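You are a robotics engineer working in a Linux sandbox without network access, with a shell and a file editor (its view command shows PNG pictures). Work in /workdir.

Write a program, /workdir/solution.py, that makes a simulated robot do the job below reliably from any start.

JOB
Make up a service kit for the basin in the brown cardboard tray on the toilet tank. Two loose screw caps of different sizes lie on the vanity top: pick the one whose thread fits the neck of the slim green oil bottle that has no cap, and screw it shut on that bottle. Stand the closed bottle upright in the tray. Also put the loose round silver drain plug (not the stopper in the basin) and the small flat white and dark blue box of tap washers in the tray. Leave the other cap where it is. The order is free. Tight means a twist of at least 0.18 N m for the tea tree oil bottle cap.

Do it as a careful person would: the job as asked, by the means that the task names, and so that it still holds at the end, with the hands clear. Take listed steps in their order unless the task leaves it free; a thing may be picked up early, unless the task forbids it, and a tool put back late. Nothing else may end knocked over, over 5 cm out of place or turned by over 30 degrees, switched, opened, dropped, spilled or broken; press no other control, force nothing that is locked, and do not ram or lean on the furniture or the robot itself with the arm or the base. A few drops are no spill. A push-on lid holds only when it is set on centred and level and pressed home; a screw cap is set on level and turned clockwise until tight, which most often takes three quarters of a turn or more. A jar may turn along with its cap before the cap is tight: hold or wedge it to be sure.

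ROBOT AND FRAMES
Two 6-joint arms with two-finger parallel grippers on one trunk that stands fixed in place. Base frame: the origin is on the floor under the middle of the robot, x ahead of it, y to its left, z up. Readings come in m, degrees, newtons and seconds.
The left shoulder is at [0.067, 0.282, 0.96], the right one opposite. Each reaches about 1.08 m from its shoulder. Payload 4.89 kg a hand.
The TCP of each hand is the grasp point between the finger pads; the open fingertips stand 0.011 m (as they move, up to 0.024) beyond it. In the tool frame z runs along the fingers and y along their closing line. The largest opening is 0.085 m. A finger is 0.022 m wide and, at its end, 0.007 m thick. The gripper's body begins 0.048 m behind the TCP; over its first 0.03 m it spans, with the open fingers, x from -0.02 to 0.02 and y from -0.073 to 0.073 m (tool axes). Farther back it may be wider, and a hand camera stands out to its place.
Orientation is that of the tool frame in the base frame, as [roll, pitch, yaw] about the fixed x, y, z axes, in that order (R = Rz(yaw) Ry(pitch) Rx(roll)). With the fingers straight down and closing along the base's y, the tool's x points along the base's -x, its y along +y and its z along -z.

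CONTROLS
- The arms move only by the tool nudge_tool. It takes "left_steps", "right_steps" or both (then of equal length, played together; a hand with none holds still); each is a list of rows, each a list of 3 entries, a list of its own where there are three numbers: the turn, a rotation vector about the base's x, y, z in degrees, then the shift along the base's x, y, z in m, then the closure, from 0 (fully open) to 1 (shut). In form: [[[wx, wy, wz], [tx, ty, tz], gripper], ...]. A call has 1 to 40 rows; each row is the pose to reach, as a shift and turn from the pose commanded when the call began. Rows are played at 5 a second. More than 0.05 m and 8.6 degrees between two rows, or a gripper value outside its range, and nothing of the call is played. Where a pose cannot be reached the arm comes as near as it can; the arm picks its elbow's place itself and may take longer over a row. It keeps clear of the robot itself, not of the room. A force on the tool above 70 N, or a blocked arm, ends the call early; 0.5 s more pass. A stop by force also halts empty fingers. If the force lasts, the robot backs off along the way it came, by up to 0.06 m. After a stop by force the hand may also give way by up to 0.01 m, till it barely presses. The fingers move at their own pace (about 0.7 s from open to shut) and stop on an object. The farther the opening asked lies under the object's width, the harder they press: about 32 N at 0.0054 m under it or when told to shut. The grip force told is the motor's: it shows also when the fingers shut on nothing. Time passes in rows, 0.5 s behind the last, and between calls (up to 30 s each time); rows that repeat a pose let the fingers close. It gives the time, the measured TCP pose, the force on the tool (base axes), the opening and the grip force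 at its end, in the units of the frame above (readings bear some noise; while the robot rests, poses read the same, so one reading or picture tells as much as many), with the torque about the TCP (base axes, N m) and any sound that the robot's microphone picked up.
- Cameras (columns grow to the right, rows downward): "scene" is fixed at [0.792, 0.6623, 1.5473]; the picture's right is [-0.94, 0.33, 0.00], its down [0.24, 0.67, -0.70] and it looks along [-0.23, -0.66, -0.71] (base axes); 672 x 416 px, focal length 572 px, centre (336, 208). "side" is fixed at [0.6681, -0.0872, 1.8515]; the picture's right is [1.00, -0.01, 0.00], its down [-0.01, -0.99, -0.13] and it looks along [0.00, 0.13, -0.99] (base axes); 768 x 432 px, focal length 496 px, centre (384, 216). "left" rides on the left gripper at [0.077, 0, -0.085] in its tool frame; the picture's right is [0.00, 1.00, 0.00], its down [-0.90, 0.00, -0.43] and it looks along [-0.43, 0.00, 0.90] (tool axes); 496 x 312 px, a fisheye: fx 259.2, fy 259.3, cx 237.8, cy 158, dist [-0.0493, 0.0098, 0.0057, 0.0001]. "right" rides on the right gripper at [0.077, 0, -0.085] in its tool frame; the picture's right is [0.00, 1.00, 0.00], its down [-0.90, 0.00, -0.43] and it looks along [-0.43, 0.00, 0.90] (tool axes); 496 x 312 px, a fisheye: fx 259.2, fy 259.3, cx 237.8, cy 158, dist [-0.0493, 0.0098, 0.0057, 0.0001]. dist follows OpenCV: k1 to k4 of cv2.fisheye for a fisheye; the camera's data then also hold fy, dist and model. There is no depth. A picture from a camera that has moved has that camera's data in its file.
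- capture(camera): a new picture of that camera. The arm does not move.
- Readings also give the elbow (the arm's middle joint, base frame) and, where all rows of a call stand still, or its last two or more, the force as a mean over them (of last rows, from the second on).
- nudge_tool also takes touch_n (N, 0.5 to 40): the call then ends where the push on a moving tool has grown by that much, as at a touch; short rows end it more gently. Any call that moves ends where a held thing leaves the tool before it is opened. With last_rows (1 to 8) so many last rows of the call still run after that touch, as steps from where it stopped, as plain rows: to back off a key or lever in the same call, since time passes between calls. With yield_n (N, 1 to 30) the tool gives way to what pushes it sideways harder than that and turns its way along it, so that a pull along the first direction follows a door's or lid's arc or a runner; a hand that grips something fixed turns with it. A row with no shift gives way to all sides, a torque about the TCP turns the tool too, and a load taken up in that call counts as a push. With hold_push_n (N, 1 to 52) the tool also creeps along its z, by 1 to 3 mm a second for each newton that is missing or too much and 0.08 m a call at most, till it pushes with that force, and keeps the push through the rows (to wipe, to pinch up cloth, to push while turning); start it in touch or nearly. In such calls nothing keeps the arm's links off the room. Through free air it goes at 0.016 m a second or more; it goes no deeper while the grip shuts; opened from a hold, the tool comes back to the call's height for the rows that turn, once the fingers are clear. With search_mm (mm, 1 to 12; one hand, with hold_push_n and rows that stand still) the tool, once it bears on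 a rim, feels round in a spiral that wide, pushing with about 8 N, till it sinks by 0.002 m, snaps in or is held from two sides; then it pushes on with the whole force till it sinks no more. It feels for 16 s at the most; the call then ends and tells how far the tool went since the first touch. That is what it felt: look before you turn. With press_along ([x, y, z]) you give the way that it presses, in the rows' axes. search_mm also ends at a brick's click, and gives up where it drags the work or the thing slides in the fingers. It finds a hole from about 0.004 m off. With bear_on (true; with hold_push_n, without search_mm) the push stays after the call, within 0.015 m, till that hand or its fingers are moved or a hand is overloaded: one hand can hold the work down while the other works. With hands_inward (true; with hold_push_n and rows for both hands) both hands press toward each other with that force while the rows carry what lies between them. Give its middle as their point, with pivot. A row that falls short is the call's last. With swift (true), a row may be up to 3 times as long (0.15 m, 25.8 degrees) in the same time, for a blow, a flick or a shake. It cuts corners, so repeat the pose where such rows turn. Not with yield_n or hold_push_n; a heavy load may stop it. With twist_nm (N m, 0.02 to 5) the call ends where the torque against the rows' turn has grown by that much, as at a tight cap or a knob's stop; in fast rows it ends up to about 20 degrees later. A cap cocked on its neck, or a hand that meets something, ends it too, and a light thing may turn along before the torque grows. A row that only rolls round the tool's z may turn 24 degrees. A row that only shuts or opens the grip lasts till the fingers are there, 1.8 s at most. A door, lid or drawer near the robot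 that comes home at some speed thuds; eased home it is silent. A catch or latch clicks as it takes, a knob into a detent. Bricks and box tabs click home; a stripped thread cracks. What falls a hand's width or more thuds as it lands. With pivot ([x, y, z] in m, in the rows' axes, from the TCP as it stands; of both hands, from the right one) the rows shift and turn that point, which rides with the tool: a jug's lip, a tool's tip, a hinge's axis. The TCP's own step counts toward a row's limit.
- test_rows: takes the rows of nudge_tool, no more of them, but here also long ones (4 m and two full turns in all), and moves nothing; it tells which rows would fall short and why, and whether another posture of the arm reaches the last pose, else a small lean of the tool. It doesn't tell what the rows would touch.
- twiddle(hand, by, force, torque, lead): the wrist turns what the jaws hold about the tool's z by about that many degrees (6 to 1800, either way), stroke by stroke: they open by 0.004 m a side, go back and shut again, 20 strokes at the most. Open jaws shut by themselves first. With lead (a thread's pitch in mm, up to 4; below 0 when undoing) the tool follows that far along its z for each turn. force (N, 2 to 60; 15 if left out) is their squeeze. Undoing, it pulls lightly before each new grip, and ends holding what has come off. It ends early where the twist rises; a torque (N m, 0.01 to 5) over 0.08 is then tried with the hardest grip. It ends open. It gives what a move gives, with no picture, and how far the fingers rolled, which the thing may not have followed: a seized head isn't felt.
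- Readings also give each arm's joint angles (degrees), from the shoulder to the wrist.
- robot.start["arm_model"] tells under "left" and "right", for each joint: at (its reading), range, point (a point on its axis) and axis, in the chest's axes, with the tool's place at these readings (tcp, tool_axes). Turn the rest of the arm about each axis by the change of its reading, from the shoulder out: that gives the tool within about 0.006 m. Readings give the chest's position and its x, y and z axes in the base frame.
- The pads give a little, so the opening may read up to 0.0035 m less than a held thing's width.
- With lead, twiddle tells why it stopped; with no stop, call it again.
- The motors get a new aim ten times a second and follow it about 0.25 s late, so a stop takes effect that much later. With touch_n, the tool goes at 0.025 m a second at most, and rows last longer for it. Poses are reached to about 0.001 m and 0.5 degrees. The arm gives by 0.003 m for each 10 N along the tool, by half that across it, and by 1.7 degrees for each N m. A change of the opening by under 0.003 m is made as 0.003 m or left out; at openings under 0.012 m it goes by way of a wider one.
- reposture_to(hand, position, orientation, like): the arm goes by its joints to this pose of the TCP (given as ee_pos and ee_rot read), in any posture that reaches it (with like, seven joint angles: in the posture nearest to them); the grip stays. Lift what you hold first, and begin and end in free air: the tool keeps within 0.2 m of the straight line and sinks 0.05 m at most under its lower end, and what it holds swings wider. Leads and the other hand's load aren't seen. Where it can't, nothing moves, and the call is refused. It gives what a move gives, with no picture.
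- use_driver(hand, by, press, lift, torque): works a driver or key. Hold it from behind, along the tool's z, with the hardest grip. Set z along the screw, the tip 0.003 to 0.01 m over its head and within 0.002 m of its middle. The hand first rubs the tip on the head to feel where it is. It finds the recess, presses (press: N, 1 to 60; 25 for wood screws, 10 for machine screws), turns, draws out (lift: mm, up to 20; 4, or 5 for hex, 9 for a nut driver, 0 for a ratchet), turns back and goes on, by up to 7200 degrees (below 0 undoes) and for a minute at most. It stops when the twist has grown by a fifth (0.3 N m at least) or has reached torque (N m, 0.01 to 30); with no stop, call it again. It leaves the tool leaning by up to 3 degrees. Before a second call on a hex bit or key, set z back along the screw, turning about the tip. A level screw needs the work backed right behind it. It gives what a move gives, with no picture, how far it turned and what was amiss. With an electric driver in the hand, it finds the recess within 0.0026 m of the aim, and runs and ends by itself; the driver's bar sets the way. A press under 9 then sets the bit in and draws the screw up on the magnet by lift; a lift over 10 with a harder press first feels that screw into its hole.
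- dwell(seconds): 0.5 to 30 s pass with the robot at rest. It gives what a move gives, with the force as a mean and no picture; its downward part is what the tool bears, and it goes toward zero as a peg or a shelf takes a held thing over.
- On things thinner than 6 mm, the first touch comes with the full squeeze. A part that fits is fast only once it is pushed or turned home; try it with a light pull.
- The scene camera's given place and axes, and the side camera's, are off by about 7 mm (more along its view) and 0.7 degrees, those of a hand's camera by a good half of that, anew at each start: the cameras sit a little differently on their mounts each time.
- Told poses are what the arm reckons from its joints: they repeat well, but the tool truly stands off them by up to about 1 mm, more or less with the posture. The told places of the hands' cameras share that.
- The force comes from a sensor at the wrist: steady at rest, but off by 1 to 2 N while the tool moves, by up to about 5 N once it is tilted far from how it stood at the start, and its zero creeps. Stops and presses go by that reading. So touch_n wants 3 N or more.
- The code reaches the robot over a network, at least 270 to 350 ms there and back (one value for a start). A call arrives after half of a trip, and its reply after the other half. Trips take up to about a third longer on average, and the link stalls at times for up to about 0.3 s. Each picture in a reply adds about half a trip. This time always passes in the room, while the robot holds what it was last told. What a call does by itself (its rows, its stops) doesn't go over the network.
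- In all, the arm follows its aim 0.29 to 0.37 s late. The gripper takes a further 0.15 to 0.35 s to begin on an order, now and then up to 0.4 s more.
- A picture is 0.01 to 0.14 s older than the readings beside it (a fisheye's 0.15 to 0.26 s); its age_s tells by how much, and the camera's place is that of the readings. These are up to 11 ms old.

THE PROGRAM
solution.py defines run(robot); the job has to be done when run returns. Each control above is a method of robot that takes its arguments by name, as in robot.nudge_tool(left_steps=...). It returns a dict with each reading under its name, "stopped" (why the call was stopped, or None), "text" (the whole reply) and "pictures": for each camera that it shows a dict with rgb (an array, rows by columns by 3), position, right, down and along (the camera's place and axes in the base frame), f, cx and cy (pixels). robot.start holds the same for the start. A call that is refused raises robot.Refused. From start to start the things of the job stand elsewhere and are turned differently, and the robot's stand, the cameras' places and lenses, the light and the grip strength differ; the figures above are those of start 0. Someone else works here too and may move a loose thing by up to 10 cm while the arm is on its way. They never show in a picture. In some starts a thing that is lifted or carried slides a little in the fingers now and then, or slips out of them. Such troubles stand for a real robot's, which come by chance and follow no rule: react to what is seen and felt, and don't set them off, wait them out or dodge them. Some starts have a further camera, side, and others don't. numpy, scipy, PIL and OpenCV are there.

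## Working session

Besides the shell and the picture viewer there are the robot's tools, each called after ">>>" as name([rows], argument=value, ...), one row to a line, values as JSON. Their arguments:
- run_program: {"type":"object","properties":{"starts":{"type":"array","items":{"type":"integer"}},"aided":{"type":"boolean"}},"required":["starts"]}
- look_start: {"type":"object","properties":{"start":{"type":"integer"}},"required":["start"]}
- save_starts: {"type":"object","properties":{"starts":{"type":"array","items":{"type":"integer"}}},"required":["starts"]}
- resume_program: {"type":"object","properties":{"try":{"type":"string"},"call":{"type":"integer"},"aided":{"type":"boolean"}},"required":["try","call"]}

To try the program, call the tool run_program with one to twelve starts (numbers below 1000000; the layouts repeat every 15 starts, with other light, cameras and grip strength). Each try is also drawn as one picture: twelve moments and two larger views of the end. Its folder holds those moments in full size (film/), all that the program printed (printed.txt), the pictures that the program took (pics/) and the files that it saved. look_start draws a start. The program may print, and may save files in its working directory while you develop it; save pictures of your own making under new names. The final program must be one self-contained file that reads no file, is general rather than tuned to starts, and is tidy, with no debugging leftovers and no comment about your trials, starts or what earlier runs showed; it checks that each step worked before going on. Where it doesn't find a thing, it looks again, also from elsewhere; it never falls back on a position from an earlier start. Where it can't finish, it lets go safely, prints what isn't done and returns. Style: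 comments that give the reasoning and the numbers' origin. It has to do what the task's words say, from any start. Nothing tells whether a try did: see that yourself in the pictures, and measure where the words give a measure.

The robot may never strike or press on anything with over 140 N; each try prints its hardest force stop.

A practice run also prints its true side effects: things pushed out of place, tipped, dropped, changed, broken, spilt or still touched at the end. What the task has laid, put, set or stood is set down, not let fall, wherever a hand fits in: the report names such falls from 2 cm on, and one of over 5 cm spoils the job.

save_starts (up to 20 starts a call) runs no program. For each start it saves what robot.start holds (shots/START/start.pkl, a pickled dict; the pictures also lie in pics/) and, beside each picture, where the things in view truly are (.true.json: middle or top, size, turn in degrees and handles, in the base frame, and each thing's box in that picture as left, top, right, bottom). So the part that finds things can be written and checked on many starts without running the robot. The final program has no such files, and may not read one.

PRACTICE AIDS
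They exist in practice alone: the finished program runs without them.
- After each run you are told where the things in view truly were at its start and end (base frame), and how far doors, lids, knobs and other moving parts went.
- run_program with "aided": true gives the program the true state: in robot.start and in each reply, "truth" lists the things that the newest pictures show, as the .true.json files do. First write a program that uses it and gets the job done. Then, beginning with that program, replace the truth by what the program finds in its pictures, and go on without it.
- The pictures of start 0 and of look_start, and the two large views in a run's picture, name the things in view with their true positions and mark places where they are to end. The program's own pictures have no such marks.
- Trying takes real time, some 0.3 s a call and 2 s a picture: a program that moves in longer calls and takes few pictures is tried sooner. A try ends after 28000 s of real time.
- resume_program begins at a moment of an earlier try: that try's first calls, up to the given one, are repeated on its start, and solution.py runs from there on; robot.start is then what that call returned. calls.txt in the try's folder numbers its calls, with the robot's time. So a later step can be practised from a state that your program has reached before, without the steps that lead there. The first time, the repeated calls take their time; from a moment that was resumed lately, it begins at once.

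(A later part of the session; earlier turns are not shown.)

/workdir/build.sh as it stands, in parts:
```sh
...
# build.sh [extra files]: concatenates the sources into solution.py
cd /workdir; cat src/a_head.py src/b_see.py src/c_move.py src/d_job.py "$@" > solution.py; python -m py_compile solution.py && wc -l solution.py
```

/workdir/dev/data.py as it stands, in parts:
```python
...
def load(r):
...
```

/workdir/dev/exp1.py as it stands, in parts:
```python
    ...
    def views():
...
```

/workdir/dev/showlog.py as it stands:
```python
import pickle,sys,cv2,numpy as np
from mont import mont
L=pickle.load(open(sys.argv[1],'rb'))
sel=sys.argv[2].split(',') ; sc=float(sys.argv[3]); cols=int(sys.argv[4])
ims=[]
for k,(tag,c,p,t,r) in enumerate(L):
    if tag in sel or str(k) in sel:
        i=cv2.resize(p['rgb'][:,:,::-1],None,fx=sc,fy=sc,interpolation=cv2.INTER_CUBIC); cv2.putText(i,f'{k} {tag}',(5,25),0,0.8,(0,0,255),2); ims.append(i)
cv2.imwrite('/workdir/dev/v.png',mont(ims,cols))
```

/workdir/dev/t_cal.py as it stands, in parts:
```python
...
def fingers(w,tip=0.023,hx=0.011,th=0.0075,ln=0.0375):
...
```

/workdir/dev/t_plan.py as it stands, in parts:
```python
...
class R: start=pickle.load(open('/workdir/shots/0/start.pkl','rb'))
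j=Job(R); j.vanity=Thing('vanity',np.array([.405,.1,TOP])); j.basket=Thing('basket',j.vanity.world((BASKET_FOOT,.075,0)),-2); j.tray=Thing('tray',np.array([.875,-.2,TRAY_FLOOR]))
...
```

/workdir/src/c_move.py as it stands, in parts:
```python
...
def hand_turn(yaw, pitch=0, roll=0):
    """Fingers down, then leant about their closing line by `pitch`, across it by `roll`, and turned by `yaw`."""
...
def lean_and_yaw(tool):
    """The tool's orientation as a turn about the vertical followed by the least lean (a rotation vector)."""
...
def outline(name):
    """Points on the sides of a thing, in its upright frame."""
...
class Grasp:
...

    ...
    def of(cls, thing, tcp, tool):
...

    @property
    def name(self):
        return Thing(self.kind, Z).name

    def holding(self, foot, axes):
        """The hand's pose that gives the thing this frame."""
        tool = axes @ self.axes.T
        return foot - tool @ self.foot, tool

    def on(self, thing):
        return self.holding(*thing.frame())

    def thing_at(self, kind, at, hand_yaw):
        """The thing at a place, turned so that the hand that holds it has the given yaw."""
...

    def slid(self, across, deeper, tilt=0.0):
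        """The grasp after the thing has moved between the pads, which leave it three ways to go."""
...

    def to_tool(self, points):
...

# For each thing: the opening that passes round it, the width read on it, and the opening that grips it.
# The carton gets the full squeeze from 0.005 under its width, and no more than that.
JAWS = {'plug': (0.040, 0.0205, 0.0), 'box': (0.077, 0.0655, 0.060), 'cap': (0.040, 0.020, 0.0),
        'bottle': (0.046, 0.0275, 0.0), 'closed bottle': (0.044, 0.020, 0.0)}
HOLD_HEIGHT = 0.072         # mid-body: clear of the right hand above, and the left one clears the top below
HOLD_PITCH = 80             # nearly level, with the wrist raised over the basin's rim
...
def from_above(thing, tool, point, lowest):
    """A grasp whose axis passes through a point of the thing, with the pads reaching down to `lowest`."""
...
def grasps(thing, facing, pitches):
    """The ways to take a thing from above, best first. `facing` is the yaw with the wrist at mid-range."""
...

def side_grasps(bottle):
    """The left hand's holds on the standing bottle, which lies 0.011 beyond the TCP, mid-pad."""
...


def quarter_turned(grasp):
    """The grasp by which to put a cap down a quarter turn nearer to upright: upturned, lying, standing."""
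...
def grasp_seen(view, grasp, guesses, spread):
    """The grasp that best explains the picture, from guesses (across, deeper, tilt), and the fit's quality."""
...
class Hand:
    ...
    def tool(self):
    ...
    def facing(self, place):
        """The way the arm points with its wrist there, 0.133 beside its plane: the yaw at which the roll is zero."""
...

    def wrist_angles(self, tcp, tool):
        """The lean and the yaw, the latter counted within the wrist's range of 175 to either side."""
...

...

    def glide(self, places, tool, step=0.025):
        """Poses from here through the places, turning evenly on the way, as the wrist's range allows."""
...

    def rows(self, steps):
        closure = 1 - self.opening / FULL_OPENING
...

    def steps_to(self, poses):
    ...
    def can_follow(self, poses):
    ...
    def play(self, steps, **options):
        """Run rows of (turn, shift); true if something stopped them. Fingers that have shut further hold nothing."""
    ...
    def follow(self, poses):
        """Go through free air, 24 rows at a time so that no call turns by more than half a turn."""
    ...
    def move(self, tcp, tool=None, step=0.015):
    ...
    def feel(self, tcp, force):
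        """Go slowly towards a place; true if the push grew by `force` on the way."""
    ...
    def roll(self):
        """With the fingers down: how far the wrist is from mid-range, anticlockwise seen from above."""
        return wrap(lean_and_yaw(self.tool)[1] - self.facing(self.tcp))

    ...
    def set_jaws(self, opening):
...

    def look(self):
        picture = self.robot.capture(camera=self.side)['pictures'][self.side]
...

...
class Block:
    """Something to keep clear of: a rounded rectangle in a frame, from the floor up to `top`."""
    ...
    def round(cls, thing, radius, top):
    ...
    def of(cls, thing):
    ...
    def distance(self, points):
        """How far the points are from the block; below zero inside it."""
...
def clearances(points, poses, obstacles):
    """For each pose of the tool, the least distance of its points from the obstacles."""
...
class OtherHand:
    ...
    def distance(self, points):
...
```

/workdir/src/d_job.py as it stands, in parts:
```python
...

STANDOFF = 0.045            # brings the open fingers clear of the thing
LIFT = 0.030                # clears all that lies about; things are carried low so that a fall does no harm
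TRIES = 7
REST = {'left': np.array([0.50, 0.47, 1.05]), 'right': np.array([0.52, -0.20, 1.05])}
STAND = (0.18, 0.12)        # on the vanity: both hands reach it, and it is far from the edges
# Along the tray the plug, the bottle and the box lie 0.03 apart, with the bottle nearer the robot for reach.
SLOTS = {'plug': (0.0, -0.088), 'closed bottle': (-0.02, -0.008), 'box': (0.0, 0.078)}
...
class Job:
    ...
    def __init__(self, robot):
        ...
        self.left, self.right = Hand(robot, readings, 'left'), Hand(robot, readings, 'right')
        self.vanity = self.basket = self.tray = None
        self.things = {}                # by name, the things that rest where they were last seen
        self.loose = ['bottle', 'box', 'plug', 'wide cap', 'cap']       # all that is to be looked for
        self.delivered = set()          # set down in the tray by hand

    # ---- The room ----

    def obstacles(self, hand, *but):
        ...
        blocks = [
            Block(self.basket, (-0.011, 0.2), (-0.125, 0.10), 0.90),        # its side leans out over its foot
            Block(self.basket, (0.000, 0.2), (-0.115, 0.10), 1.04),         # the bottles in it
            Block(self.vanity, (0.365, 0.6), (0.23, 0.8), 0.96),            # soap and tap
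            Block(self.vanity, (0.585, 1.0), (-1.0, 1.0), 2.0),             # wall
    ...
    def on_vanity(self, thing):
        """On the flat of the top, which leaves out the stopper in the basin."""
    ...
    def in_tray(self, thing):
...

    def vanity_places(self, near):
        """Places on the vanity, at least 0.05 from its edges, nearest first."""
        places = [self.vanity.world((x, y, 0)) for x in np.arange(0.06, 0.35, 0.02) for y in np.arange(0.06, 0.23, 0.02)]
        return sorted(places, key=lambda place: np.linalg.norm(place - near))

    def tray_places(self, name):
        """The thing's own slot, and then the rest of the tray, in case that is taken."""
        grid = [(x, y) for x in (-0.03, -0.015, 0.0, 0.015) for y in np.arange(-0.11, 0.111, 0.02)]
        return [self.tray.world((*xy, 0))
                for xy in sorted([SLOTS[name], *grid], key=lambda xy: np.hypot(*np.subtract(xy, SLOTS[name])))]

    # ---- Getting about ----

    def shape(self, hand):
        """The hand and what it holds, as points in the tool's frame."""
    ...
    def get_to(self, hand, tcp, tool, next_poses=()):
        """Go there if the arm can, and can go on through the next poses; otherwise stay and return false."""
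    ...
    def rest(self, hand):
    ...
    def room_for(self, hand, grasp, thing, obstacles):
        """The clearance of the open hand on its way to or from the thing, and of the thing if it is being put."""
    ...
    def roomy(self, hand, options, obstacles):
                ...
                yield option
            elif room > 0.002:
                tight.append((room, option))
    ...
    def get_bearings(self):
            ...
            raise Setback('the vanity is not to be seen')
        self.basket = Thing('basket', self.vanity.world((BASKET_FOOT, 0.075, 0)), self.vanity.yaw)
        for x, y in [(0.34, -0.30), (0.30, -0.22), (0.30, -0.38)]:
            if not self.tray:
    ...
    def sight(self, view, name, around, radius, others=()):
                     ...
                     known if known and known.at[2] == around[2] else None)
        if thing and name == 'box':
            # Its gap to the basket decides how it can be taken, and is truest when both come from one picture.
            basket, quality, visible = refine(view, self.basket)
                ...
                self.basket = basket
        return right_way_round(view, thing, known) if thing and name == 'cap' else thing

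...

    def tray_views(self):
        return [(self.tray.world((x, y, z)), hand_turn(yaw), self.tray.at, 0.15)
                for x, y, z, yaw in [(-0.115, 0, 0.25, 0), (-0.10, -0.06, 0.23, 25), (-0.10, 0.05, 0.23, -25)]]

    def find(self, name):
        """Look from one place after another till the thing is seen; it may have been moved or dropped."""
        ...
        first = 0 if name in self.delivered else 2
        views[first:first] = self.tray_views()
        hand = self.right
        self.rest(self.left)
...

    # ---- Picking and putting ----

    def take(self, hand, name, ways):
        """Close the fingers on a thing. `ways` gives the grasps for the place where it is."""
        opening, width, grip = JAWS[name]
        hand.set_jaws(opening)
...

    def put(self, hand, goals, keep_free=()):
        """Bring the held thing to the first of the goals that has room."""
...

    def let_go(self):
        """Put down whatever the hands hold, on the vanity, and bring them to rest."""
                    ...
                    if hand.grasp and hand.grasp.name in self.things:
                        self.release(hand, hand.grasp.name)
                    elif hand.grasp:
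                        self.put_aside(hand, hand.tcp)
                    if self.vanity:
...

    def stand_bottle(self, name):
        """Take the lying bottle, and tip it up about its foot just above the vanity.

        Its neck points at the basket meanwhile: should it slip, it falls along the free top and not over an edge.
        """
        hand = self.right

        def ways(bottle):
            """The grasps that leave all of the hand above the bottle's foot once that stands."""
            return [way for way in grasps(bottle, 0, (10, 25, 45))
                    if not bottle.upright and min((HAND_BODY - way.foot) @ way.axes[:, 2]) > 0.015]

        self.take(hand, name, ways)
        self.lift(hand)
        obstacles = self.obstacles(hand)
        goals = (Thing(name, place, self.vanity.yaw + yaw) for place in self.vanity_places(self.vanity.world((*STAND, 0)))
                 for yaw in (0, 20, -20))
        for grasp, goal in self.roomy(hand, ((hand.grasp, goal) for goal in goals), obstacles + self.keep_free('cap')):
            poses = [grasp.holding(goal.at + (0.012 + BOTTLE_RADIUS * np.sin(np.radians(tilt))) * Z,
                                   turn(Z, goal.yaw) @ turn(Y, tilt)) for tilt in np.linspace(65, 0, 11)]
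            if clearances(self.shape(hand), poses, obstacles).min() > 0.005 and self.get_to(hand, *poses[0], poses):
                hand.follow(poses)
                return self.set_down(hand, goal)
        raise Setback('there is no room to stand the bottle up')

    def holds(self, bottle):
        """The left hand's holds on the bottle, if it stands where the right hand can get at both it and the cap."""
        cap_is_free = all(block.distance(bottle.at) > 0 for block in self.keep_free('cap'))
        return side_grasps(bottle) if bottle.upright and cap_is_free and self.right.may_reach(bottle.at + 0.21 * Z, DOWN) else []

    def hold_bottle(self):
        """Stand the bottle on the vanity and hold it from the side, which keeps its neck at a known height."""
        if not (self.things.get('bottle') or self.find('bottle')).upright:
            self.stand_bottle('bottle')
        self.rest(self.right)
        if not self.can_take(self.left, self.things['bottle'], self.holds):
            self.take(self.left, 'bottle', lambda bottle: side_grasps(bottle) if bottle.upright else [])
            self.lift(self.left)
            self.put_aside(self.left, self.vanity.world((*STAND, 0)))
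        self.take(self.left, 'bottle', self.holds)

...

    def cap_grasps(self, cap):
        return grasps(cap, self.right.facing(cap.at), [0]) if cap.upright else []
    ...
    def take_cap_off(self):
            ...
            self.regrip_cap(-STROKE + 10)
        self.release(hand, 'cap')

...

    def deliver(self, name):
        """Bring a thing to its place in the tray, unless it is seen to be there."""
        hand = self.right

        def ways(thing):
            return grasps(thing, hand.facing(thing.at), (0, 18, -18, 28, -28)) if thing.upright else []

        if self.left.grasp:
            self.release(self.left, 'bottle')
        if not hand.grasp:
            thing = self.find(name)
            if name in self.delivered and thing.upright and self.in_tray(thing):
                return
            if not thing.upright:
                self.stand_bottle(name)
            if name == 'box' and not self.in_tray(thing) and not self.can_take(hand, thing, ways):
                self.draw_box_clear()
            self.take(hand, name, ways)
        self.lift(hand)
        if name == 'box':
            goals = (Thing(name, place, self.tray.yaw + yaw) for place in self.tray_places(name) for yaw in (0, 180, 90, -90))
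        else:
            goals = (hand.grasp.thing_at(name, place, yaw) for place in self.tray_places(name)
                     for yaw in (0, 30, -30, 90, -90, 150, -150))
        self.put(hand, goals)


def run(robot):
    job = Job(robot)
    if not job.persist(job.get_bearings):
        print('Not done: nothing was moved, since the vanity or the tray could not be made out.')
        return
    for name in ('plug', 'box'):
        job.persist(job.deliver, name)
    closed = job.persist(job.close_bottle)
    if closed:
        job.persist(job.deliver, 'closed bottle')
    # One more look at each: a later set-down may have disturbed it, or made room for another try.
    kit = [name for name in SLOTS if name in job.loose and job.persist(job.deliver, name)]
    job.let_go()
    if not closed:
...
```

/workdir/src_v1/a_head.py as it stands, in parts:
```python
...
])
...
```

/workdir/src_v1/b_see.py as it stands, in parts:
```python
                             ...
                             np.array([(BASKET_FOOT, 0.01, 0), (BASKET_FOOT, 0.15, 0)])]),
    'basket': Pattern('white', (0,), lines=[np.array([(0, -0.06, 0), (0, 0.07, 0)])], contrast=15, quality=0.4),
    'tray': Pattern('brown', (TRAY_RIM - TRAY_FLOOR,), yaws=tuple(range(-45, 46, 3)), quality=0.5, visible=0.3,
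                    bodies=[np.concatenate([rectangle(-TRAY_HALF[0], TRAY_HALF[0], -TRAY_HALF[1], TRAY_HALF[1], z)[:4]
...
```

```bash
cd /workdir; cat > dev/t_scheme.py <<'E'
from t_plan import *
def exact(h,tcp,tool):
    wrist=tcp-0.242*tool[:,2]; pan=h.facing(wrist); plane=turn(Z,pan)
    link=unit(np.cross(tool[:,2],plane[:,1])); w1=wrist-0.1*link
    out,_,up=(w1-h.base)@plane
    return pan,np.hypot(out,up),bearing(-link@tool),w1[2]-TOP
offs=[(0,0),(-.05,-.05),(0,-.05),(-.05,0),(0,.05),(-.05,.05)]
def show(h,var,lean,d,foot,tilts=(90,45,0)):
    print(h.side,var,lean,'dir',d,'foot',foot)
    rows=[]
    for o in offs:
        van=Thing('vanity',np.array([.405+o[0],.1+o[1],TOP]))
        b=Thing('lying bottle',van.world((.103,.08,0)),180)
        g=from_above(b,hand_turn(180+var[0],var[1]*lean),(0,0,BOTTLE_RADIUS),0.002)
        P=[g.on(b)]+[g.holding(van.world((*foot,0.025)),turn(Z,d)@turn(Y,t)) for t in tilts]
        rows.append([exact(h,*p) for p in P])
    r=np.array(rows)
    for i,n in enumerate(['pick']+list(tilts)):
        print('   ',n,'pan %.0f..%.0f reach %.2f..%.2f |roll| %.0f..%.0f w1z %.2f'%(r[:,i,0].min(),r[:,i,0].max(),r[:,i,1].min(),r[:,i,1].max(),abs(r[:,i,2]).min(),abs(r[:,i,2]).max(),r[:,i,3].min()))
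show(j.left,(0,1),45,0,(.16,.1))
show(j.left,(0,1),30,0,(.16,.1))
show(j.left,(180,-1),10,30,(.18,.08))
show(j.left,(180,-1),10,-25,(.18,.14))
show(j.left,(180,-1),25,30,(.18,.08))
show(j.left,(180,-1),25,-25,(.18,.14))
show(j.right,(0,1),30,0,(.18,.1),(70,45,0))
show(j.right,(0,1),40,10,(.18,.1),(70,45,0))
E
cd dev; python t_scheme.py
```

```text
left (0, 1) 45 dir 0 foot (0.16, 0.1)
    pick pan -32..-12 reach 0.19..0.30 |roll| 156..172 w1z 0.13
    90 pan -11..-3 reach 0.66..0.73 |roll| 2..8 w1z 0.28
    45 pan -15..-4 reach 0.45..0.53 |roll| 4..15 w1z 0.34
    0 pan -25..-6 reach 0.22..0.33 |roll| 5..18 w1z 0.21
left (0, 1) 30 dir 0 foot (0.16, 0.1)
    pick pan -28..-10 reach 0.21..0.32 |roll| 156..171 w1z 0.19
    90 pan -12..-3 reach 0.59..0.67 |roll| 3..10 w1z 0.30
    45 pan -17..-4 reach 0.38..0.46 |roll| 4..16 w1z 0.30
    0 pan -27..-7 reach 0.21..0.32 |roll| 4..15 w1z 0.14
left (180, -1) 10 dir 30 foot (0.18, 0.08)
    pick pan -22..-8 reach 0.29..0.39 |roll| 8..22 w1z 0.25
    90 pan -10..0 reach 0.49..0.57 |roll| 141..151 w1z 0.29
    45 pan -26..-13 reach 0.35..0.45 |roll| 130..143 w1z 0.24
    0 pan -43..-28 reach 0.37..0.47 |roll| 151..164 w1z 0.05
left (180, -1) 10 dir -25 foot (0.18, 0.14)
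    pick pan -22..-8 reach 0.29..0.39 |roll| 8..22 w1z 0.25
    90 pan -14..-4 reach 0.51..0.59 |roll| 159..169 w1z 0.29
    45 pan -8..7 reach 0.29..0.38 |roll| 153..166 w1z 0.23
    0 pan 2..27 reach 0.23..0.30 |roll| 167..175 w1z 0.04
left (180, -1) 25 dir 30 foot (0.18, 0.08)
    pick pan -26..-9 reach 0.23..0.34 |roll| 8..24 w1z 0.21
    90 pan -6..3 reach 0.55..0.62 |roll| 147..155 w1z 0.29
    45 pan -21..-9 reach 0.39..0.48 |roll| 131..143 w1z 0.29
    0 pan -40..-26 reach 0.32..0.43 |roll| 130..148 w1z 0.13
left (180, -1) 25 dir -25 foot (0.18, 0.14)
    pick pan -26..-9 reach 0.23..0.34 |roll| 8..24 w1z 0.21
    90 pan -15..-6 reach 0.58..0.66 |roll| 163..171 w1z 0.30
    45 pan -10..2 reach 0.36..0.44 |roll| 154..166 w1z 0.29
    0 pan 0..23 reach 0.18..0.27 |roll| 155..169 w1z 0.12
right (0, 1) 30 dir 0 foot (0.18, 0.1)
    pick pan 48..57 reach 0.50..0.62 |roll| 127..136 w1z 0.20
    70 pan 33..40 reach 0.72..0.83 |roll| 32..40 w1z 0.32
    45 pan 38..46 reach 0.63..0.74 |roll| 37..45 w1z 0.31
    0 pan 50..59 reach 0.54..0.65 |roll| 31..39 w1z 0.15
right (0, 1) 40 dir 10 foot (0.18, 0.1)
    pick pan 51..59 reach 0.49..0.61 |roll| 128..137 w1z 0.17
    70 pan 33..40 reach 0.78..0.88 |roll| 22..28 w1z 0.32
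    45 pan 37..44 reach 0.67..0.78 |roll| 26..34 w1z 0.33
    0 pan 46..55 reach 0.52..0.63 |roll| 25..33 w1z 0.20
```

```bash
cd /workdir/dev; python t_plan.py 2>&1 | head -8; cd ..; grep -h "spot vanity" runs/0{13,17,18,20}*/out.txt | cut -c1-120; grep -h "refine basket" runs/020*/out.txt | cut -c1-120 | head -20
```

```text
box [0.7621 0.18   0.8072] [ 0.1908  0.     -0.9816] -90.0 0.0052 [-0.     -0.0024  0.0272]
box [0.7621 0.168  0.8072] [ 0.1908  0.     -0.9816] -90.0 0.0048 [ 0.012  -0.0024  0.0272]
box [0.7621 0.192  0.8072] [ 0.1908  0.     -0.9816] -90.0 0.0056 [-0.012  -0.0024  0.0272]
box [0.7617 0.1863 0.8097] [ 0.1815  0.309  -0.9336] -88.0 0.0044 [-0.0152 -0.0024  0.0263]
0.4630551338195801
plug [0.647 0.173 0.817] [ 0.  0. -1.] 36.0 0.03 [0.    0.    0.037]
plug [0.647 0.173 0.817] [ 0.  0. -1.] 21.0 0.03 [0.    0.    0.037]
plug [0.647 0.173 0.817] [ 0.  0. -1.] 51.0 0.03 [0.    0.    0.037]
[12] 20.0    spot vanity: vanity [0.4036, 0.0976, 0.78] 1 q[0.93, 1.0]
[10] 18.3    spot vanity: vanity [0.4025, 0.0989, 0.78] 0 q[0.99, 1.0]
[10] 16.7    spot vanity: vanity [0.4032, 0.0504, 0.78] -0 q[0.85, 1.0]
[10] 17.4    spot vanity: vanity [0.4021, 0.0978, 0.78] 0 q[1.0, 1.0]
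[12] 20.5    spot vanity: vanity [0.4038, 0.1494, 0.78] 1 q[0.87, 1.0]
[10] 16.7    spot vanity: vanity [0.4033, 0.0503, 0.78] -0 q[0.83, 1.0]
[10] 17.4    spot vanity: vanity [0.4019, 0.0979, 0.78] 0 q[1.0, 1.0]
[12] 20.5    spot vanity: vanity [0.4036, 0.1493, 0.78] 1 q[0.88, 1.0]
[10] 16.7    spot vanity: vanity [0.4033, 0.0503, 0.78] -0 q[0.83, 1.0]
[18] 31.5    refine basket d[-9.0, 0.0] yaw-0.1 q[0.79, 1.0]
[31] 57.8    refine basket d[-0.1, 0.0] yaw-0.2 q[0.81, 1.0]
[52] 95.1    refine basket d[-7.7, -0.0] yaw0.2 q[0.79, 1.0]
[61] 111.4    refine basket d[0.0, 0.0] yaw0.2 q[0.0, 1.0]
[65] 118.7    refine basket d[0.0, 0.0] yaw0.2 q[0.0, 1.0]
[78] 140.2    refine basket d[0.0, 0.0] yaw0.2 q[0.0, 0.0]
[401] 479.4    refine basket d[16.2, 0.4] yaw1.5 q[0.78, 1.0]
[404] 482.0    refine basket d[2.2, 0.1] yaw2.4 q[0.93, 1.0]
[407] 484.7    refine basket d[0.5, 0.0] yaw3.7 q[0.89, 1.0]
[16] 28.4    refine basket d[-9.0, 0.1] yaw-0.5 q[0.78, 1.0]
[25] 44.8    refine basket d[0.5, -0.0] yaw-0.8 q[0.78, 1.0]
[46] 81.8    refine basket d[-8.4, 0.1] yaw-0.3 q[0.81, 1.0]
[55] 98.2    refine basket d[0.0, 0.0] yaw-0.3 q[0.0, 1.0]
[59] 105.5    refine basket d[0.0, 0.0] yaw-0.3 q[0.0, 0.89]
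[72] 127.3    refine basket d[0.0, 0.0] yaw-0.3 q[0.0, 0.0]
[350] 543.6    refine basket d[8.5, -0.2] yaw-1.8 q[0.7, 1.0]
[353] 546.3    refine basket d[6.9, -0.7] yaw-6.0 q[0.5, 1.0]
```

```bash
cd /workdir; python - <<'E'
import json,glob
for n in (0,4):
    T={}
    for f in glob.glob(f'shots/{n}/pics/*.true.json'):
        d=json.load(open(f)); d=d if isinstance(d,list) else d.get('things',d)
        for t in d: T[t['name']]=t
    print(list(T))
    for k in T:
        if any(w in k for w in('basket','caddy','box','tray')): print(T[k])
E
cd dev; cat > /tmp/t.py <<'E'
from t_plan import *
t=j.things['box']; j.basket=Thing('basket',j.vanity.world((BASKET_FOOT,.075,0)),0)
for roll in (0,6,11):
  g=from_above(t,hand_turn(-90,0,roll),(0,0,BOX_HEIGHT/2),0.002); p,R=g.on(t)
  for op in (0.077,0.073):
    print(roll,op,R[:,2].round(2),[ (np.round((p+part@R.T)[np.argmax((p+part@R.T)[:,0])][[0,2]],3).tolist()) for part in finger_parts(op) if (p+part@R.T)[:,0].max()>0.79])
E
cp /tmp/t.py t_tmp.py; python t_tmp.py; grep -n "pic#" ../runs/017_start7/out.txt | head -20
```

```text
['tea tree oil bottle', 'plug', 'bulb tray', 'tap washer box', 'mouthwash bottle cap', 'tea tree oil bottle cap', 'nail remover bottle cap', 'serum bottle cap', 'face wash tube', 'body mist can cap', 'body mist can button', 'nail remover bottle', 'soap dispenser pump', 'argan oil bottle cap']
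{'name': 'bulb tray', 'top': [0.875, -0.2, 0.723], 'size': [0.26, 0.13], 'yaw': -90.0}
{'name': 'tap washer box', 'centre': [0.765, 0.18, 0.792], 'size': [0.09, 0.065, 0.025], 'yaw': -90.0, 'tilt': 0, 'foot_top_z': [0.78, 0.805], 'box': [150, 203, 192, 239]}
['tea tree oil bottle', 'plug', 'bulb tray', 'tap washer box', 'mouthwash bottle cap', 'nail remover bottle cap', 'soap dispenser pump', 'body mist can cap', 'body mist can button', 'face wash tube', 'serum bottle cap', 'tea tree oil bottle cap', 'basin cold tap', 'nail remover bottle']
{'name': 'bulb tray', 'top': [0.875, -0.25, 0.723], 'size': [0.26, 0.13], 'yaw': -90.0}
{'name': 'tap washer box', 'centre': [0.765, 0.13, 0.792], 'size': [0.09, 0.065, 0.025], 'yaw': -90.0, 'tilt': 0, 'foot_top_z': [0.78, 0.805], 'box': [104, 172, 166, 216]}
0 0.077 [ 0.  0. -1.] [[0.811, 0.786], [0.822, 0.831], [0.818, 0.826], [0.835, 0.845]]
0 0.073 [ 0.  0. -1.] [[0.809, 0.785], [0.82, 0.83], [0.816, 0.825], [0.834, 0.845]]
6 0.077 [ 0.1   0.   -0.99] [[0.811, 0.795], [0.817, 0.841], [0.814, 0.836], [0.829, 0.856]]
6 0.073 [ 0.1   0.   -0.99] [[0.809, 0.793], [0.815, 0.839], [0.812, 0.834], [0.828, 0.856]]
11 0.077 [ 0.19  0.   -0.98] [[0.81, 0.802], [0.813, 0.814], [0.81, 0.843], [0.823, 0.865]]
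11 0.073 [ 0.19  0.   -0.98] [[0.808, 0.801], [0.812, 0.812], [0.808, 0.841], [0.821, 0.865]]
3:[3] 3.8 pic#0 left calibrate
7:[7] 13.1 pic#1 right calibrate
10:[10] 17.4 pic#2 right 
13:[12] 22.9 pic#3 right 
16:[14] 28.5 pic#4 right find
24:[18] 35.4 pic#5 right take
28:[21] 40.1 pic#6 right take
35:[26] 54.1 pic#7 right find
43:[30] 60.8 pic#8 right take
47:[33] 65.7 pic#9 right take
52:[38] 76.1 pic#10 right put
57:[42] 83.7 pic#11 right put
61:[45] 93.2 pic#12 right find
68:[49] 101.0 pic#13 right take
73:[52] 105.6 pic#14 right take
78:[57] 115.2 pic#15 right put
84:[62] 123.9 pic#16 right put
89:[66] 135.4 pic#17 left hold_bottle/find
95:[70] 141.1 pic#18 left hold_bottle/take
99:[73] 145.8 pic#19 left hold_bottle/take
```

```bash
cd /workdir/dev; cat ov.py; python showlog.py ../runs/017_start7/log.pkl 12,13,14 1.3 3
```

```text
import sys,time; sys.path.insert(0,'/workdir/dev')
from data import *
from mont import mont
exec(''.join(open('/workdir/src/'+f).read() for f in('a_head.py','b_see.py','c_move.py','d_job.py')))
def mounts(L):
    M={}
    for e in L:
        if M.get(e['cam']) is None and abs(e["w"]-0.042)<0.005: M[e['cam']]=mount_error(View(e['pic'],e['p'],e['R'],e['w'],np.zeros(3)))
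    return M
_c={}
def get(run,n):
    if run not in _c: L=load('/workdir/runs/'+run); _c[run]=(L,mounts(L))
    L,M=_c[run]; e=L[n]; return e,View(e['pic'],e['p'],e['R'],e['w'],np.zeros(3) if M.get(e['cam']) is None else M[e['cam']])
def image(e,sc): return cv2.resize(np.clip(255*(e['pic']['rgb'][...,::-1]/255.)**0.65,0,255).astype(np.uint8),None,fx=sc,fy=sc,interpolation=cv2.INTER_CUBIC)
def over(im,v,pat,P,col,sc):
    for a,b in pat.edges(P,v.silhouette):
        for p in v.pixels(np.linspace(P[a],P[b],max(2,int(np.linalg.norm(P[a]-P[b])/0.002)))): cv2.circle(im,tuple(np.round((p+.5)*sc-.5).astype(int).tolist()),1,col,-1)
def crop(im,v,P,sc,w,h):
    c=v.pixels(P); c=(c.min(0)+c.max(0))/2; x=int(np.clip(c[0]-w/2,0,496-w)); y=int(np.clip(c[1]-h/2,0,312-h)); return im[y*sc:(y+h)*sc,x*sc:(x+w)*sc]
```

View /workdir/dev/v.png

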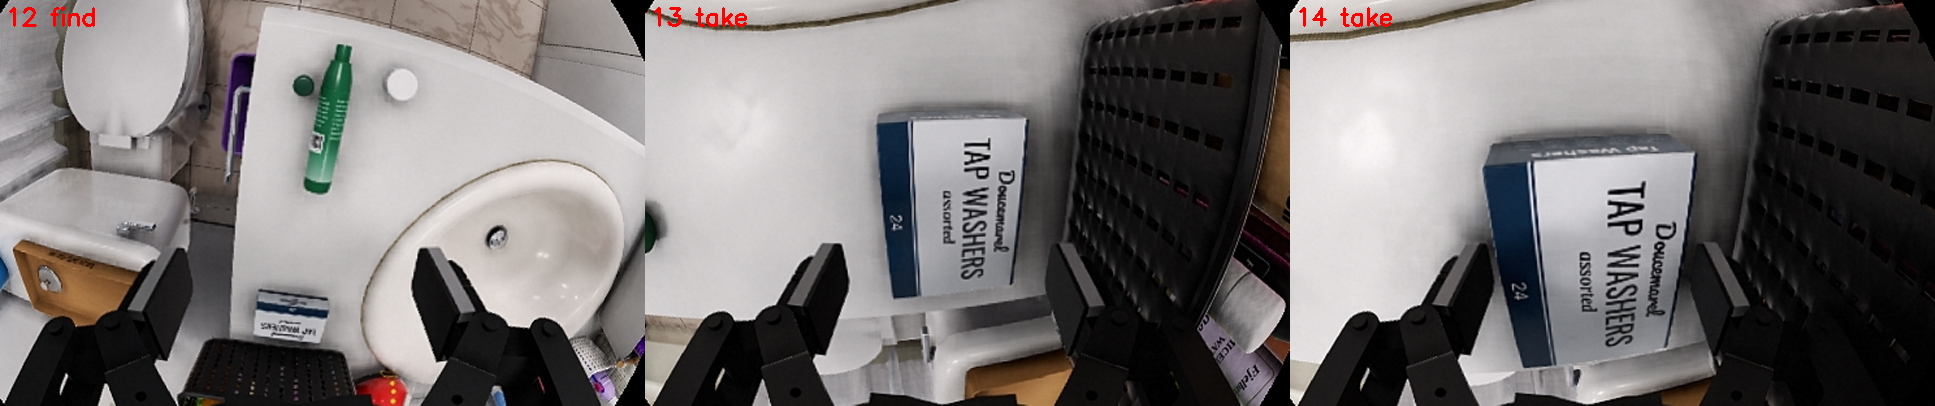

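```bash
cd /workdir; cp -r src src_v2; python - <<'E'
import re
def sub(f,a,b,n=1):
    s=open(f).read(); assert s.count(a)>=1,(f,a); assert n!=1 or s.count(a)==1,(f,a,s.count(a)); open(f,'w').write(s.replace(a,b))
def between(f,a,b,new):
    s=open(f).read(); i=s.index(a); j=s.index(b,i); open(f,'w').write(s[:i]+new+s[j:])
B,C,D='src/b_see.py','src/c_move.py','src/d_job.py'
sub(B,"""    'basket': Pattern('white', (0,), lines=[np.array([(0, -0.06, 0), (0, 0.07, 0)])], contrast=15, quality=0.4),\n""","")

# ---- moving ----
sub(C,"""# For each thing: the opening that passes round it, the width read on it, and the opening that grips it.""",
"""# For each thing: the opening that passes round it, the width read on its top, and the opening that grips it.""")
sub(C,"""'bottle': (0.046, 0.0275, 0.0)""","""'bottle': (0.046, 0.014, 0.0)""")
sub(C,"""    def slid(self, across""","""    @property
    def by_body(self):
        \"\"\"A bottle that is held below its shoulder.\"\"\"
        return self.name.endswith('bottle') and -self.foot @ self.axes[:, 2] < 0.13

    @property
    def width(self):
        return 2 * BOTTLE_RADIUS if self.by_body else JAWS[self.name][1]

    def slid(self, across""")
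sub(C,"""def side_grasps(bottle):""","""def tipping_grasps(bottle):
    \"\"\"Grasps for standing a lying bottle up: the hand leans towards the neck, and so ends leaning the other way.

    At more than 40 degrees the hand's cable block would touch the neck; at much less, its camera would end on the top.
    \"\"\"
    return [from_above(bottle, hand_turn(bottle.yaw, pitch), (x, 0, BOTTLE_RADIUS), 0.002)
            for pitch in (38, 32) for x in (0.008, 0.020) if not bottle.upright]


def side_grasps(bottle):""")
between(C,"    def wrist_angles(","    def glide(",'''    def posture(self, tcp, tool):
        """The first joint's angle, the distance that upper arm and forearm have to span, and the last joint's angle."""
        wrist = tcp - 0.242 * tool[:, 2]
        pan = self.facing(wrist)
        plane = turn(Z, pan)
        link = unit(np.cross(tool[:, 2], plane[:, 1]) + 1e-9)
        out, _, up = (wrist - 0.1 * link - self.base) @ plane
        return pan, np.hypot(out, up), bearing(-link @ tool)

    def may_reach(self, tcp, tool):
        """A quick sieve before asking the robot: the arm spans 0.817, rolls to 175, and meets the trunk at 57 inwards."""
        pan, span, roll = self.posture(tcp, tool)
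        return span < 0.810 and abs(roll) < 173 and -pan * np.sign(self.base[1]) < 60

    def wrist_angles(self, tcp, tool):
        """The lean and the yaw, the latter counted so that turning between two yaws stays within the wrist's range."""
        (lean, yaw), (pan, _, roll) = lean_and_yaw(tool), self.posture(tcp, tool)
        return lean, pan + roll + wrap(yaw - pan - roll)

''')
sub(C,"""        return wrap(lean_and_yaw(self.tool)[1] - self.facing(self.tcp))""","""        return self.posture(self.tcp, self.tool)[2]""")

# ---- job ----
sub(D,"self.vanity = self.basket = self.tray = None","self.vanity = self.tray = None")
sub(D,"""        self.delivered = set()          # set down in the tray by hand
""","""        self.delivered = set()          # set down in the tray by hand
        self.margin = MARGIN
""")
sub(D,"TRIES = 7\n","MARGIN = 0.002              # the least room for the hand at a pick or a set-down, which go by touch\nTRIES = 7\n")
between(D,"            Block(self.basket, (-0.011","            Block(self.vanity, (0.365","""            Block(self.vanity, (BASKET_FOOT - 0.006, 0.6), (-0.05, 0.175), 0.90),       # it leans out over its foot
            Block(self.vanity, (BASKET_FOOT, 0.6), (-0.04, 0.175), 1.04),               # the bottles in it
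""")
sub(D,"""        self.basket = Thing('basket', self.vanity.world((BASKET_FOOT, 0.075, 0)), self.vanity.yaw)\n""","")
between(D,"        if thing and name == 'box':\n            # Its gap","        return right_way_round","")
sub(D,"elif room > 0.002:","elif room > self.margin:")
between(D,"    def vanity_places(","    def tray_places(",'''    def vanity_places(self, near):
        """Places on the vanity, nearest first: 0.06 from its edges, and with room for a hand round bottle and cap."""
        places = [self.vanity.world((x, y, 0)) for x in np.arange(0.06, 0.35, 0.02) for y in np.arange(0.06, 0.23, 0.02)]
        return sorted(filter(lambda place: self.away_from(place, 'bottle', 'cap'), places),
                      key=lambda place: np.linalg.norm(self.vanity.local(place)[:2] - near))

    def away_from(self, place, *names):
        return all(Block.of(self.things[name]).distance(place) > 0.07 for name in names if name in self.things)

''')
sub(D,"""    def tray_views(self):
        return [(self.tray.world((x, y, z)), hand_turn(yaw), self.tray.at, 0.15)
                for x, y, z, yaw in [(-0.115, 0, 0.25, 0), (-0.10, -0.06, 0.23, 25), (-0.10, 0.05, 0.23, -25)]]

""","""    def see_again(self, hand, name):
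        \"\"\"Look for a thing round the place where it was, from where the hand is.\"\"\"
        others = [thing for other, thing in self.things.items() if other != name]
        self.things[name] = self.sight(hand.look(), name, self.things[name].at, 0.12, others)
        if not self.things[name]:
            del self.things[name]
            raise Setback(f'the {name} is not where it should be')
        return self.things[name]

""")
sub(D,"""        views[first:first] = self.tray_views()
""","""        views[first:first] = [(self.tray.world((x, y, z)), hand_turn(yaw), self.tray.at, 0.15)
                              for x, y, z, yaw in [(-0.115, 0, 0.25, 0), (-0.10, -0.06, 0.23, 25), (-0.10, 0.05, 0.23, -25)]]
""")
sub(D,"""    # ---- Picking and putting ----
""","""    def is_free(self, name, ways, *ignored):
        \"\"\"Whether the right hand can take the thing. Only a close look can say no: a far one is off by some mm.\"\"\"
        hand, thing = self.right, self.things.get(name) or self.find(name)
        self.rest(self.left)
        if self.can_take(hand, thing, ways, *ignored):
            return True
        if any(self.get_to(hand, thing.at + 0.09 * Z, hand_turn(yaw, pitch)) for pitch in (0, -20) for yaw in (0, 60, -60)):
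            thing = self.see_again(hand, name)
        return self.can_take(hand, thing, ways, *ignored)

    # ---- Picking and putting ----
""")
between(D,"        opening, width, grip = JAWS[name]","    def put(self",'''        opening, _, grip = JAWS[name]
        hand.set_jaws(opening)
        for _ in range(6):
            aimed = self.things[name]
            grasp, _ = self.approach(hand, [(way, aimed) for way in ways(aimed)], self.obstacles(hand, name))
            # The thing may have been moved meanwhile, so go on only when a close look agrees with the aim.
            thing = self.see_again(hand, name)
            if len(PATTERNS[thing.kind].yaws) == 1:
                thing = replace(thing, yaw=aimed.yaw)
            if (thing.kind == aimed.kind and np.linalg.norm(thing.at - aimed.at) < 0.005
                    and abs(wrap(thing.yaw - aimed.yaw)) < 4
                    and self.room_for(hand, grasp, thing, self.obstacles(hand, name)) > self.margin / 2):
                break
        else:
            raise Setback(f'the {name} does not keep still')

        tcp, tool = grasp.on(thing)
        hand.move(tcp - 0.8 * STANDOFF * tool[:, 2], tool)
        try:
            if hand.feel(tcp, 5) and np.linalg.norm(hand.tcp - tcp) > 0.003:
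                self.margin = min(self.margin + 0.004, 0.010)
                raise Setback(f'the fingers met something at the {name}')
            still, quality, _ = refine(hand.look(), thing)
            if quality < 0.3 or np.linalg.norm(still.at - thing.at) > 0.004:
                raise Setback(f'the {name} has moved')
            hand.set_jaws(grip)
            if abs(hand.width - grasp.width) > 0.003:
                raise Setback(f'the grip on the {name} has the wrong width')
        except Setback:
            hand.release(opening)
            raise
        hand.grasp, self.margin = grasp, MARGIN

    def lift(self, hand):
        del self.things[hand.grasp.name]
        self.delivered.discard(hand.grasp.name)
        hand.move(hand.tcp + LIFT * Z, step=0.01)

''')
between(D,"    def put(self","    def let_go(",'''    def bring(self, hand, goals):
        """Bring the held thing to just above the first of the goals that has room, and return that."""
        return self.approach(hand, ((hand.grasp, goal) for goal in goals), self.obstacles(hand))[1]

    def set_down(self, hand, goal):
        """Lower the held thing by touch onto the goal below it, let go, and see that it is there."""
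        name, into_tray = goal.name, goal.at[2] < TRAY_RIM
        if goal.kind in ('bottle', 'closed bottle'):
            # It topples from 9 degrees on, so see how it hangs: it may have slid or swung in the fingers.
            down = -hand.grasp.axes[:, 2]
            slides = (0, 0.012, 0.024) if hand.grasp.by_body else (0, 0.008)
            guesses = [np.array([s * down[0], s * down[2], tilt]) for s in slides for tilt in (0, 8, -8)]
            seen, quality = grasp_seen(hand.look(), hand.grasp, guesses, [0.004, 0.004, 3])
            if quality > 0.35:
                hand.grasp = seen
            tcp, tool = hand.grasp.on(goal)
            hand.move(np.r_[tcp[:2], max(hand.tcp[2], tcp[2] + 0.008)], tool)
        tcp, _ = hand.grasp.on(goal)
        hand.feel(tcp - 0.03 * Z, 4)
        if hand.tcp[2] > tcp[2] + 0.003:
            # It has met the support early, by one edge: a firmer push lays it flat before the fingers open.
            hand.feel(tcp - 0.003 * Z, 10)
        if into_tray and hand.tcp[2] > tcp[2] + 0.022:
            hand.move(hand.tcp + STANDOFF * Z)
            raise Setback(f'the {name} has met something above the floor of the tray')
        self.things[name] = goal
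        if into_tray:
            self.delivered.add(name)
        hand.release(JAWS[name][0])
        if self.see_again(hand, name).upright != goal.upright:
            raise Setback(f'the {name} has toppled')

    def put_aside(self, hand, near=MIDDLE):
        """Set the held thing down on the vanity; one that lies gets its top towards the robot, or the nearest to that."""
        kind = hand.grasp.kind
        self.set_down(hand, self.bring(hand, (
            Thing(kind, place, 180 + yaw) if kind.startswith('lying') else hand.grasp.thing_at(kind, place, yaw)
            for place in self.vanity_places(near) for yaw in (0, 45, 90, -45, 135, -90, 180, -135))))

''')
sub(D,"""                        self.release(hand, hand.grasp.name)
                    elif hand.grasp:
                        self.put_aside(hand, hand.tcp)""","""                        hand.release(JAWS[hand.grasp.name][0])
                    elif hand.grasp:
                        self.put_aside(hand)""")
sub(D,"""STAND = (0.18, 0.12)        # on the vanity: both hands reach it, and it is far from the edges
""","""MIDDLE = (0.20, 0.09)       # of the free strip of the vanity, between its edge and the basin
STAND = (0.18, 0.12)        # on the vanity: there both hands reach the standing bottle
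""")
between(D,"    def stand_bottle(","    def cap_grasps(",'''    def stand_bottle(self, name):
        """Take the lying bottle, swing it round level, and tip it up with its foot just above the vanity.

        Its neck points at the basket while it tips: should it slip, it falls along the free top and not over an edge.
        """
        hand = self.left
        self.rest(self.right)
        if not (self.on_vanity(self.things[name]) and self.can_take(hand, self.things[name], tipping_grasps)):
            self.rest(hand)
            self.take(self.right, name, lambda bottle: [] if bottle.upright else grasps(bottle, 0, (0, 20, -20)))
            self.lift(self.right)
            self.set_down(self.right, self.bring(self.right, (
                Thing(f'lying {name}', place, yaw) for place in self.vanity_places(STAND) for yaw in (0, -150, 150))))
            self.rest(self.right)
        self.take(hand, name, tipping_grasps)
        self.lift(hand)
        obstacles = self.obstacles(hand)
        goals = (Thing(name, place, self.vanity.yaw + yaw) for place in self.vanity_places(STAND) for yaw in (0, 20, -20))
        options = self.roomy(hand, ((hand.grasp, goal) for goal in goals if self.holds(goal)), obstacles)
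        for _, goal in itertools.islice(options, 25):
            poses = hand.tipping(goal)
            if clearances(self.shape(hand), poses, obstacles).min() > MARGIN and hand.can_follow(poses):
                hand.follow(poses)
                return self.set_down(hand, goal)
        raise Setback('there is no room to stand the bottle up')

    def holds(self, bottle):
        """The left hand's holds on the bottle, if it stands where the right hand can get at both it and the cap."""
        fit = bottle.upright and self.away_from(bottle.at, 'cap') and self.right.may_reach(bottle.at + 0.21 * Z, DOWN)
        return side_grasps(bottle) if fit else []

    def hold_bottle(self):
        """Stand the bottle on the vanity and hold it from the side, which keeps its neck at a known height."""
        hand = self.left
        if not (self.things.get('bottle') or self.find('bottle')).upright:
            self.stand_bottle('bottle')
        self.rest(self.right)
        if not self.can_take(hand, self.things['bottle'], self.holds):
            self.take(hand, 'bottle', hand.top_grasps)
            self.lift(hand)
            self.put_aside(hand, STAND)
        self.take(hand, 'bottle', self.holds)

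    def ready_cap(self):
        """See to it that the cap stands on its open end, where the right hand can take it from straight above."""
        hand = self.right
        for _ in range(4):
            if self.is_free('cap', self.cap_grasps, 'bottle'):
                return
            self.take(hand, 'cap', lambda cap: grasps(cap, hand.facing(cap.at), (35, -35)))
            self.lift(hand)
            hand.grasp = quarter_turned(hand.grasp)
            self.put_aside(hand, (0.10, 0.08))
        raise Setback('the cap will not stand')

''')
sub(D,"""        self.release(hand, 'cap')""","""        hand.release(JAWS['cap'][0])""")
between(D,"    def deliver(","def run(",'''    def deliver(self, name):
        """Bring a thing to its place in the tray, unless it is seen to be there."""
        hand = self.right
        if self.left.grasp:
            self.left.release(JAWS['bottle'][0])
        if not hand.grasp:
            thing = self.find(name)
            if name in self.delivered and thing.upright and self.in_tray(thing):
                return
            if not thing.upright:
                self.stand_bottle(name)
                self.rest(self.left)
            if name == 'box' and not self.in_tray(thing) and not self.is_free(name, hand.top_grasps):
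                self.draw_box_clear()
            self.take(hand, name, hand.top_grasps)
        self.lift(hand)
        for _ in range(3):
            goal = self.bring(hand, self.tray_goals(hand.grasp))
            tray = spot(hand.look(), ['tray'], self.tray.at, 0.10, expected=self.tray)
            if not tray or np.linalg.norm(tray.at - self.tray.at) < 0.008:
                return self.set_down(hand, goal)
            self.follow_tray(tray)
        raise Setback('the tray does not keep still')

    def tray_goals(self, grasp):
        """The held thing in its own slot, and then all over the tray, in case that is taken."""
        name, slot = grasp.name, SLOTS[grasp.name]
        grid = [(x, y) for x in (-0.03, -0.015, 0.0, 0.015) for y in np.arange(-0.11, 0.111, 0.02)]
        for x, y in sorted([slot, *grid], key=lambda xy: np.hypot(*np.subtract(xy, slot))):
            place = self.tray.world((x, y, 0))
            if name == 'box':
                yield from (Thing(name, place, self.tray.yaw + yaw) for yaw in (0, 180, 90, -90))
            else:
                yield from (grasp.thing_at(name, place, yaw) for yaw in (0, 30, -30, 90, -90, 150, -150))

    def follow_tray(self, tray):
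        """The tray has been moved, and with it what it holds."""
        for name, thing in self.things.items():
            if self.in_tray(thing):
                self.things[name] = Thing(thing.kind, tray.world(self.tray.local(thing.at)), thing.yaw + tray.yaw - self.tray.yaw)
        self.tray = tray


''')
between(D,"    def tray_places(","    # ---- Getting about","")
sub(C,"""    def rows(self, steps):""",'''    def tipping(self, goal):
        """Poses that bring the held, level bottle over the goal and into line with it, and then tip it upright."""
        half = BOTTLE_LENGTH / 2
        start, yaw = self.tcp + self.tool @ self.grasp.to_tool(half * Z), self.wrist_angles(self.tcp, self.tool)[1]
        level, upright = np.r_[goal.at[:2], start[2]], goal.at + (half + 0.012) * Z
        count = 2 + int(max(np.linalg.norm(level - start) / 0.02, abs(goal.yaw - yaw) / 7))
        way = [(start + share * (level - start), turn(Z, yaw + share * (goal.yaw - yaw)) @ turn(Y, 90))
               for share in np.linspace(0, 1, count)[1:]]
        way += [(level + np.cos(np.radians(tilt)) * (upright - level), turn(Z, goal.yaw) @ turn(Y, tilt))
                for tilt in np.linspace(90, 0, 14)[1:]]
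        return [self.grasp.holding(middle - half * axes[:, 2], axes) for middle, axes in way]

    def top_grasps(self, thing):
        return grasps(thing, self.facing(thing.at), (0, 18, -18, 28, -28)) if thing.upright else []

    def rows(self, steps):''')
sub(C,"""    def look(self):""",'''    def release(self, opening):
        """Open by a little first, so that the thing settles between the pads, then fully, and back off."""
        self.grasp = None
        if self.width + 0.012 < opening:
            self.set_jaws(self.width + 0.007)
        self.set_jaws(opening)
        self.play(self.steps_to(self.glide([self.tcp - STANDOFF * self.tool[:, 2]], self.tool, 0.015)))

    def look(self):''')
sub(D,"STANDOFF = 0.045            # brings the open fingers clear of the thing\n","")
sub(C,"HOLD_HEIGHT = 0.072 ","STANDOFF = 0.045            # brings the open fingers clear of the thing\nHOLD_HEIGHT = 0.072 ")
E
./build.sh dev/tail.py; cd dev; sed -i "s/j.basket=Thing('basket'[^;]*; //" t_plan.py; cat > t_tmp.py <<'E'
from t_plan import *
for n in('plug','box'): j.things.pop(n)
h=j.left; b=j.things['bottle']; j.right.readings['right_ee_pos']=REST['right']
for g in tipping_grasps(b):
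    d=np.linalg.norm(g.to_tool(outline('closed bottle'))[:,None]-HAND_BODY,axis=2).min()
    print(g.foot,'self gap',d.round(4),'room',j.room_for(h,g,b,j.obstacles(h,'bottle')),np.round(h.posture(*g.on(b)),2),'low end',((HAND_BODY-g.foot)@g.axes[:,2]).min())
g=tipping_grasps(b)[0]; h.grasp=g; p,R_=g.on(b); h.readings['left_ee_pos']=p+LIFT*Z; h.readings['left_ee_rot']=Rotation.from_matrix(R_).as_euler('xyz',degrees=True); h.readings['left_gripper_width']=0.0275
del j.things['bottle']; ob=j.obstacles(h)
goals=(Thing('bottle',pl,yaw) for pl in j.vanity_places(STAND) for yaw in (0,20,-20))
for _,goal in itertools.islice(j.roomy(h,((g,q) for q in goals if j.holds(q)),ob),4):
    P=h.tipping(goal); print(j.vanity.local(goal.at),goal.yaw,len(P),clearances(j.shape(h),P,ob).round(3),max(np.linalg.norm(a[0]-b[0]) for a,b in zip(P,P[1:])))
print([np.round(h.posture(*p),1).tolist() for p in P[::4]])
E
python t_tmp.py
```

```text
1478 solution.py
[ 0.0634 -0.      0.0673] self gap 0.0346 room -0.004363611904934696 [ -19.46    0.26 -164.44] low end 0.058799450942563884
[ 0.0729 -0.      0.0747] self gap 0.0416 room -0.007905444539745697 [ -20.14    0.25 -163.88] low end 0.07079945094256387
[ 0.0683 -0.      0.0597] self gap 0.0386 room -0.0038470083360436415 [ -18.27    0.28 -164.36] low end 0.04448865950536799
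[ 0.0784 -0.      0.0661] self gap 0.0451 room -0.00852378913600766 [ -18.88    0.27 -163.82] low end 0.05648865950536801
[0.18 0.12 0.  ] 0 39 [0.017 0.014 0.012 0.011 0.01  0.01  0.01  0.012 0.017 0.023 0.03  0.03  0.03  0.03  0.03  0.03  0.03  0.03  0.03  0.03  0.03  0.03  0.03  0.03  0.03  0.03  0.03  0.03
 0.03  0.03  0.03  0.03  0.03  0.03  0.03  0.03  0.03  0.03  0.03 ] 0.007327750082518318
[0.18 0.12 0.  ] 20 42 [0.017 0.014 0.012 0.011 0.01  0.01  0.01  0.011 0.016 0.021 0.029 0.03  0.03  0.03  0.03  0.03  0.03  0.03  0.03  0.028 0.026 0.025 0.025 0.027 0.029 0.03  0.03  0.029
 0.028 0.03  0.03  0.03  0.03  0.03  0.03  0.03  0.03  0.03  0.03  0.03  0.03  0.03 ] 0.007327750082518341
[0.18 0.12 0.  ] -20 36 [0.017 0.014 0.012 0.011 0.01  0.01  0.01  0.013 0.018 0.026 0.03  0.03  0.03  0.03  0.03  0.03  0.03  0.03  0.03  0.03  0.03  0.03  0.03  0.03  0.03  0.03  0.03  0.03
 0.03  0.03  0.03  0.03  0.03  0.03  0.03  0.03 ] 0.007327750082518339
[0.16 0.12 0.  ] 0 39 [0.017 0.015 0.012 0.011 0.01  0.01  0.01  0.011 0.013 0.018 0.024 0.03  0.03  0.03  0.03  0.03  0.03  0.03  0.025 0.021 0.018 0.016 0.016 0.017 0.019 0.021 0.021 0.022
 0.024 0.025 0.027 0.03  0.03  0.03  0.03  0.03  0.03  0.03  0.03 ] 0.007327750082518318
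[[-22.1, 0.3, -156.4], [-28.8, 0.3, -122.5], [-29.6, 0.4, -87.5], [-26.6, 0.5, -57.5], [-21.3, 0.6, -34.4], [-14.7, 0.6, -16.0], [-7.5, 0.6, 0.4], [-6.4, 0.5, 6.1], [-8.1, 0.4, 7.9], [-10.6, 0.3, 8.4]]
```

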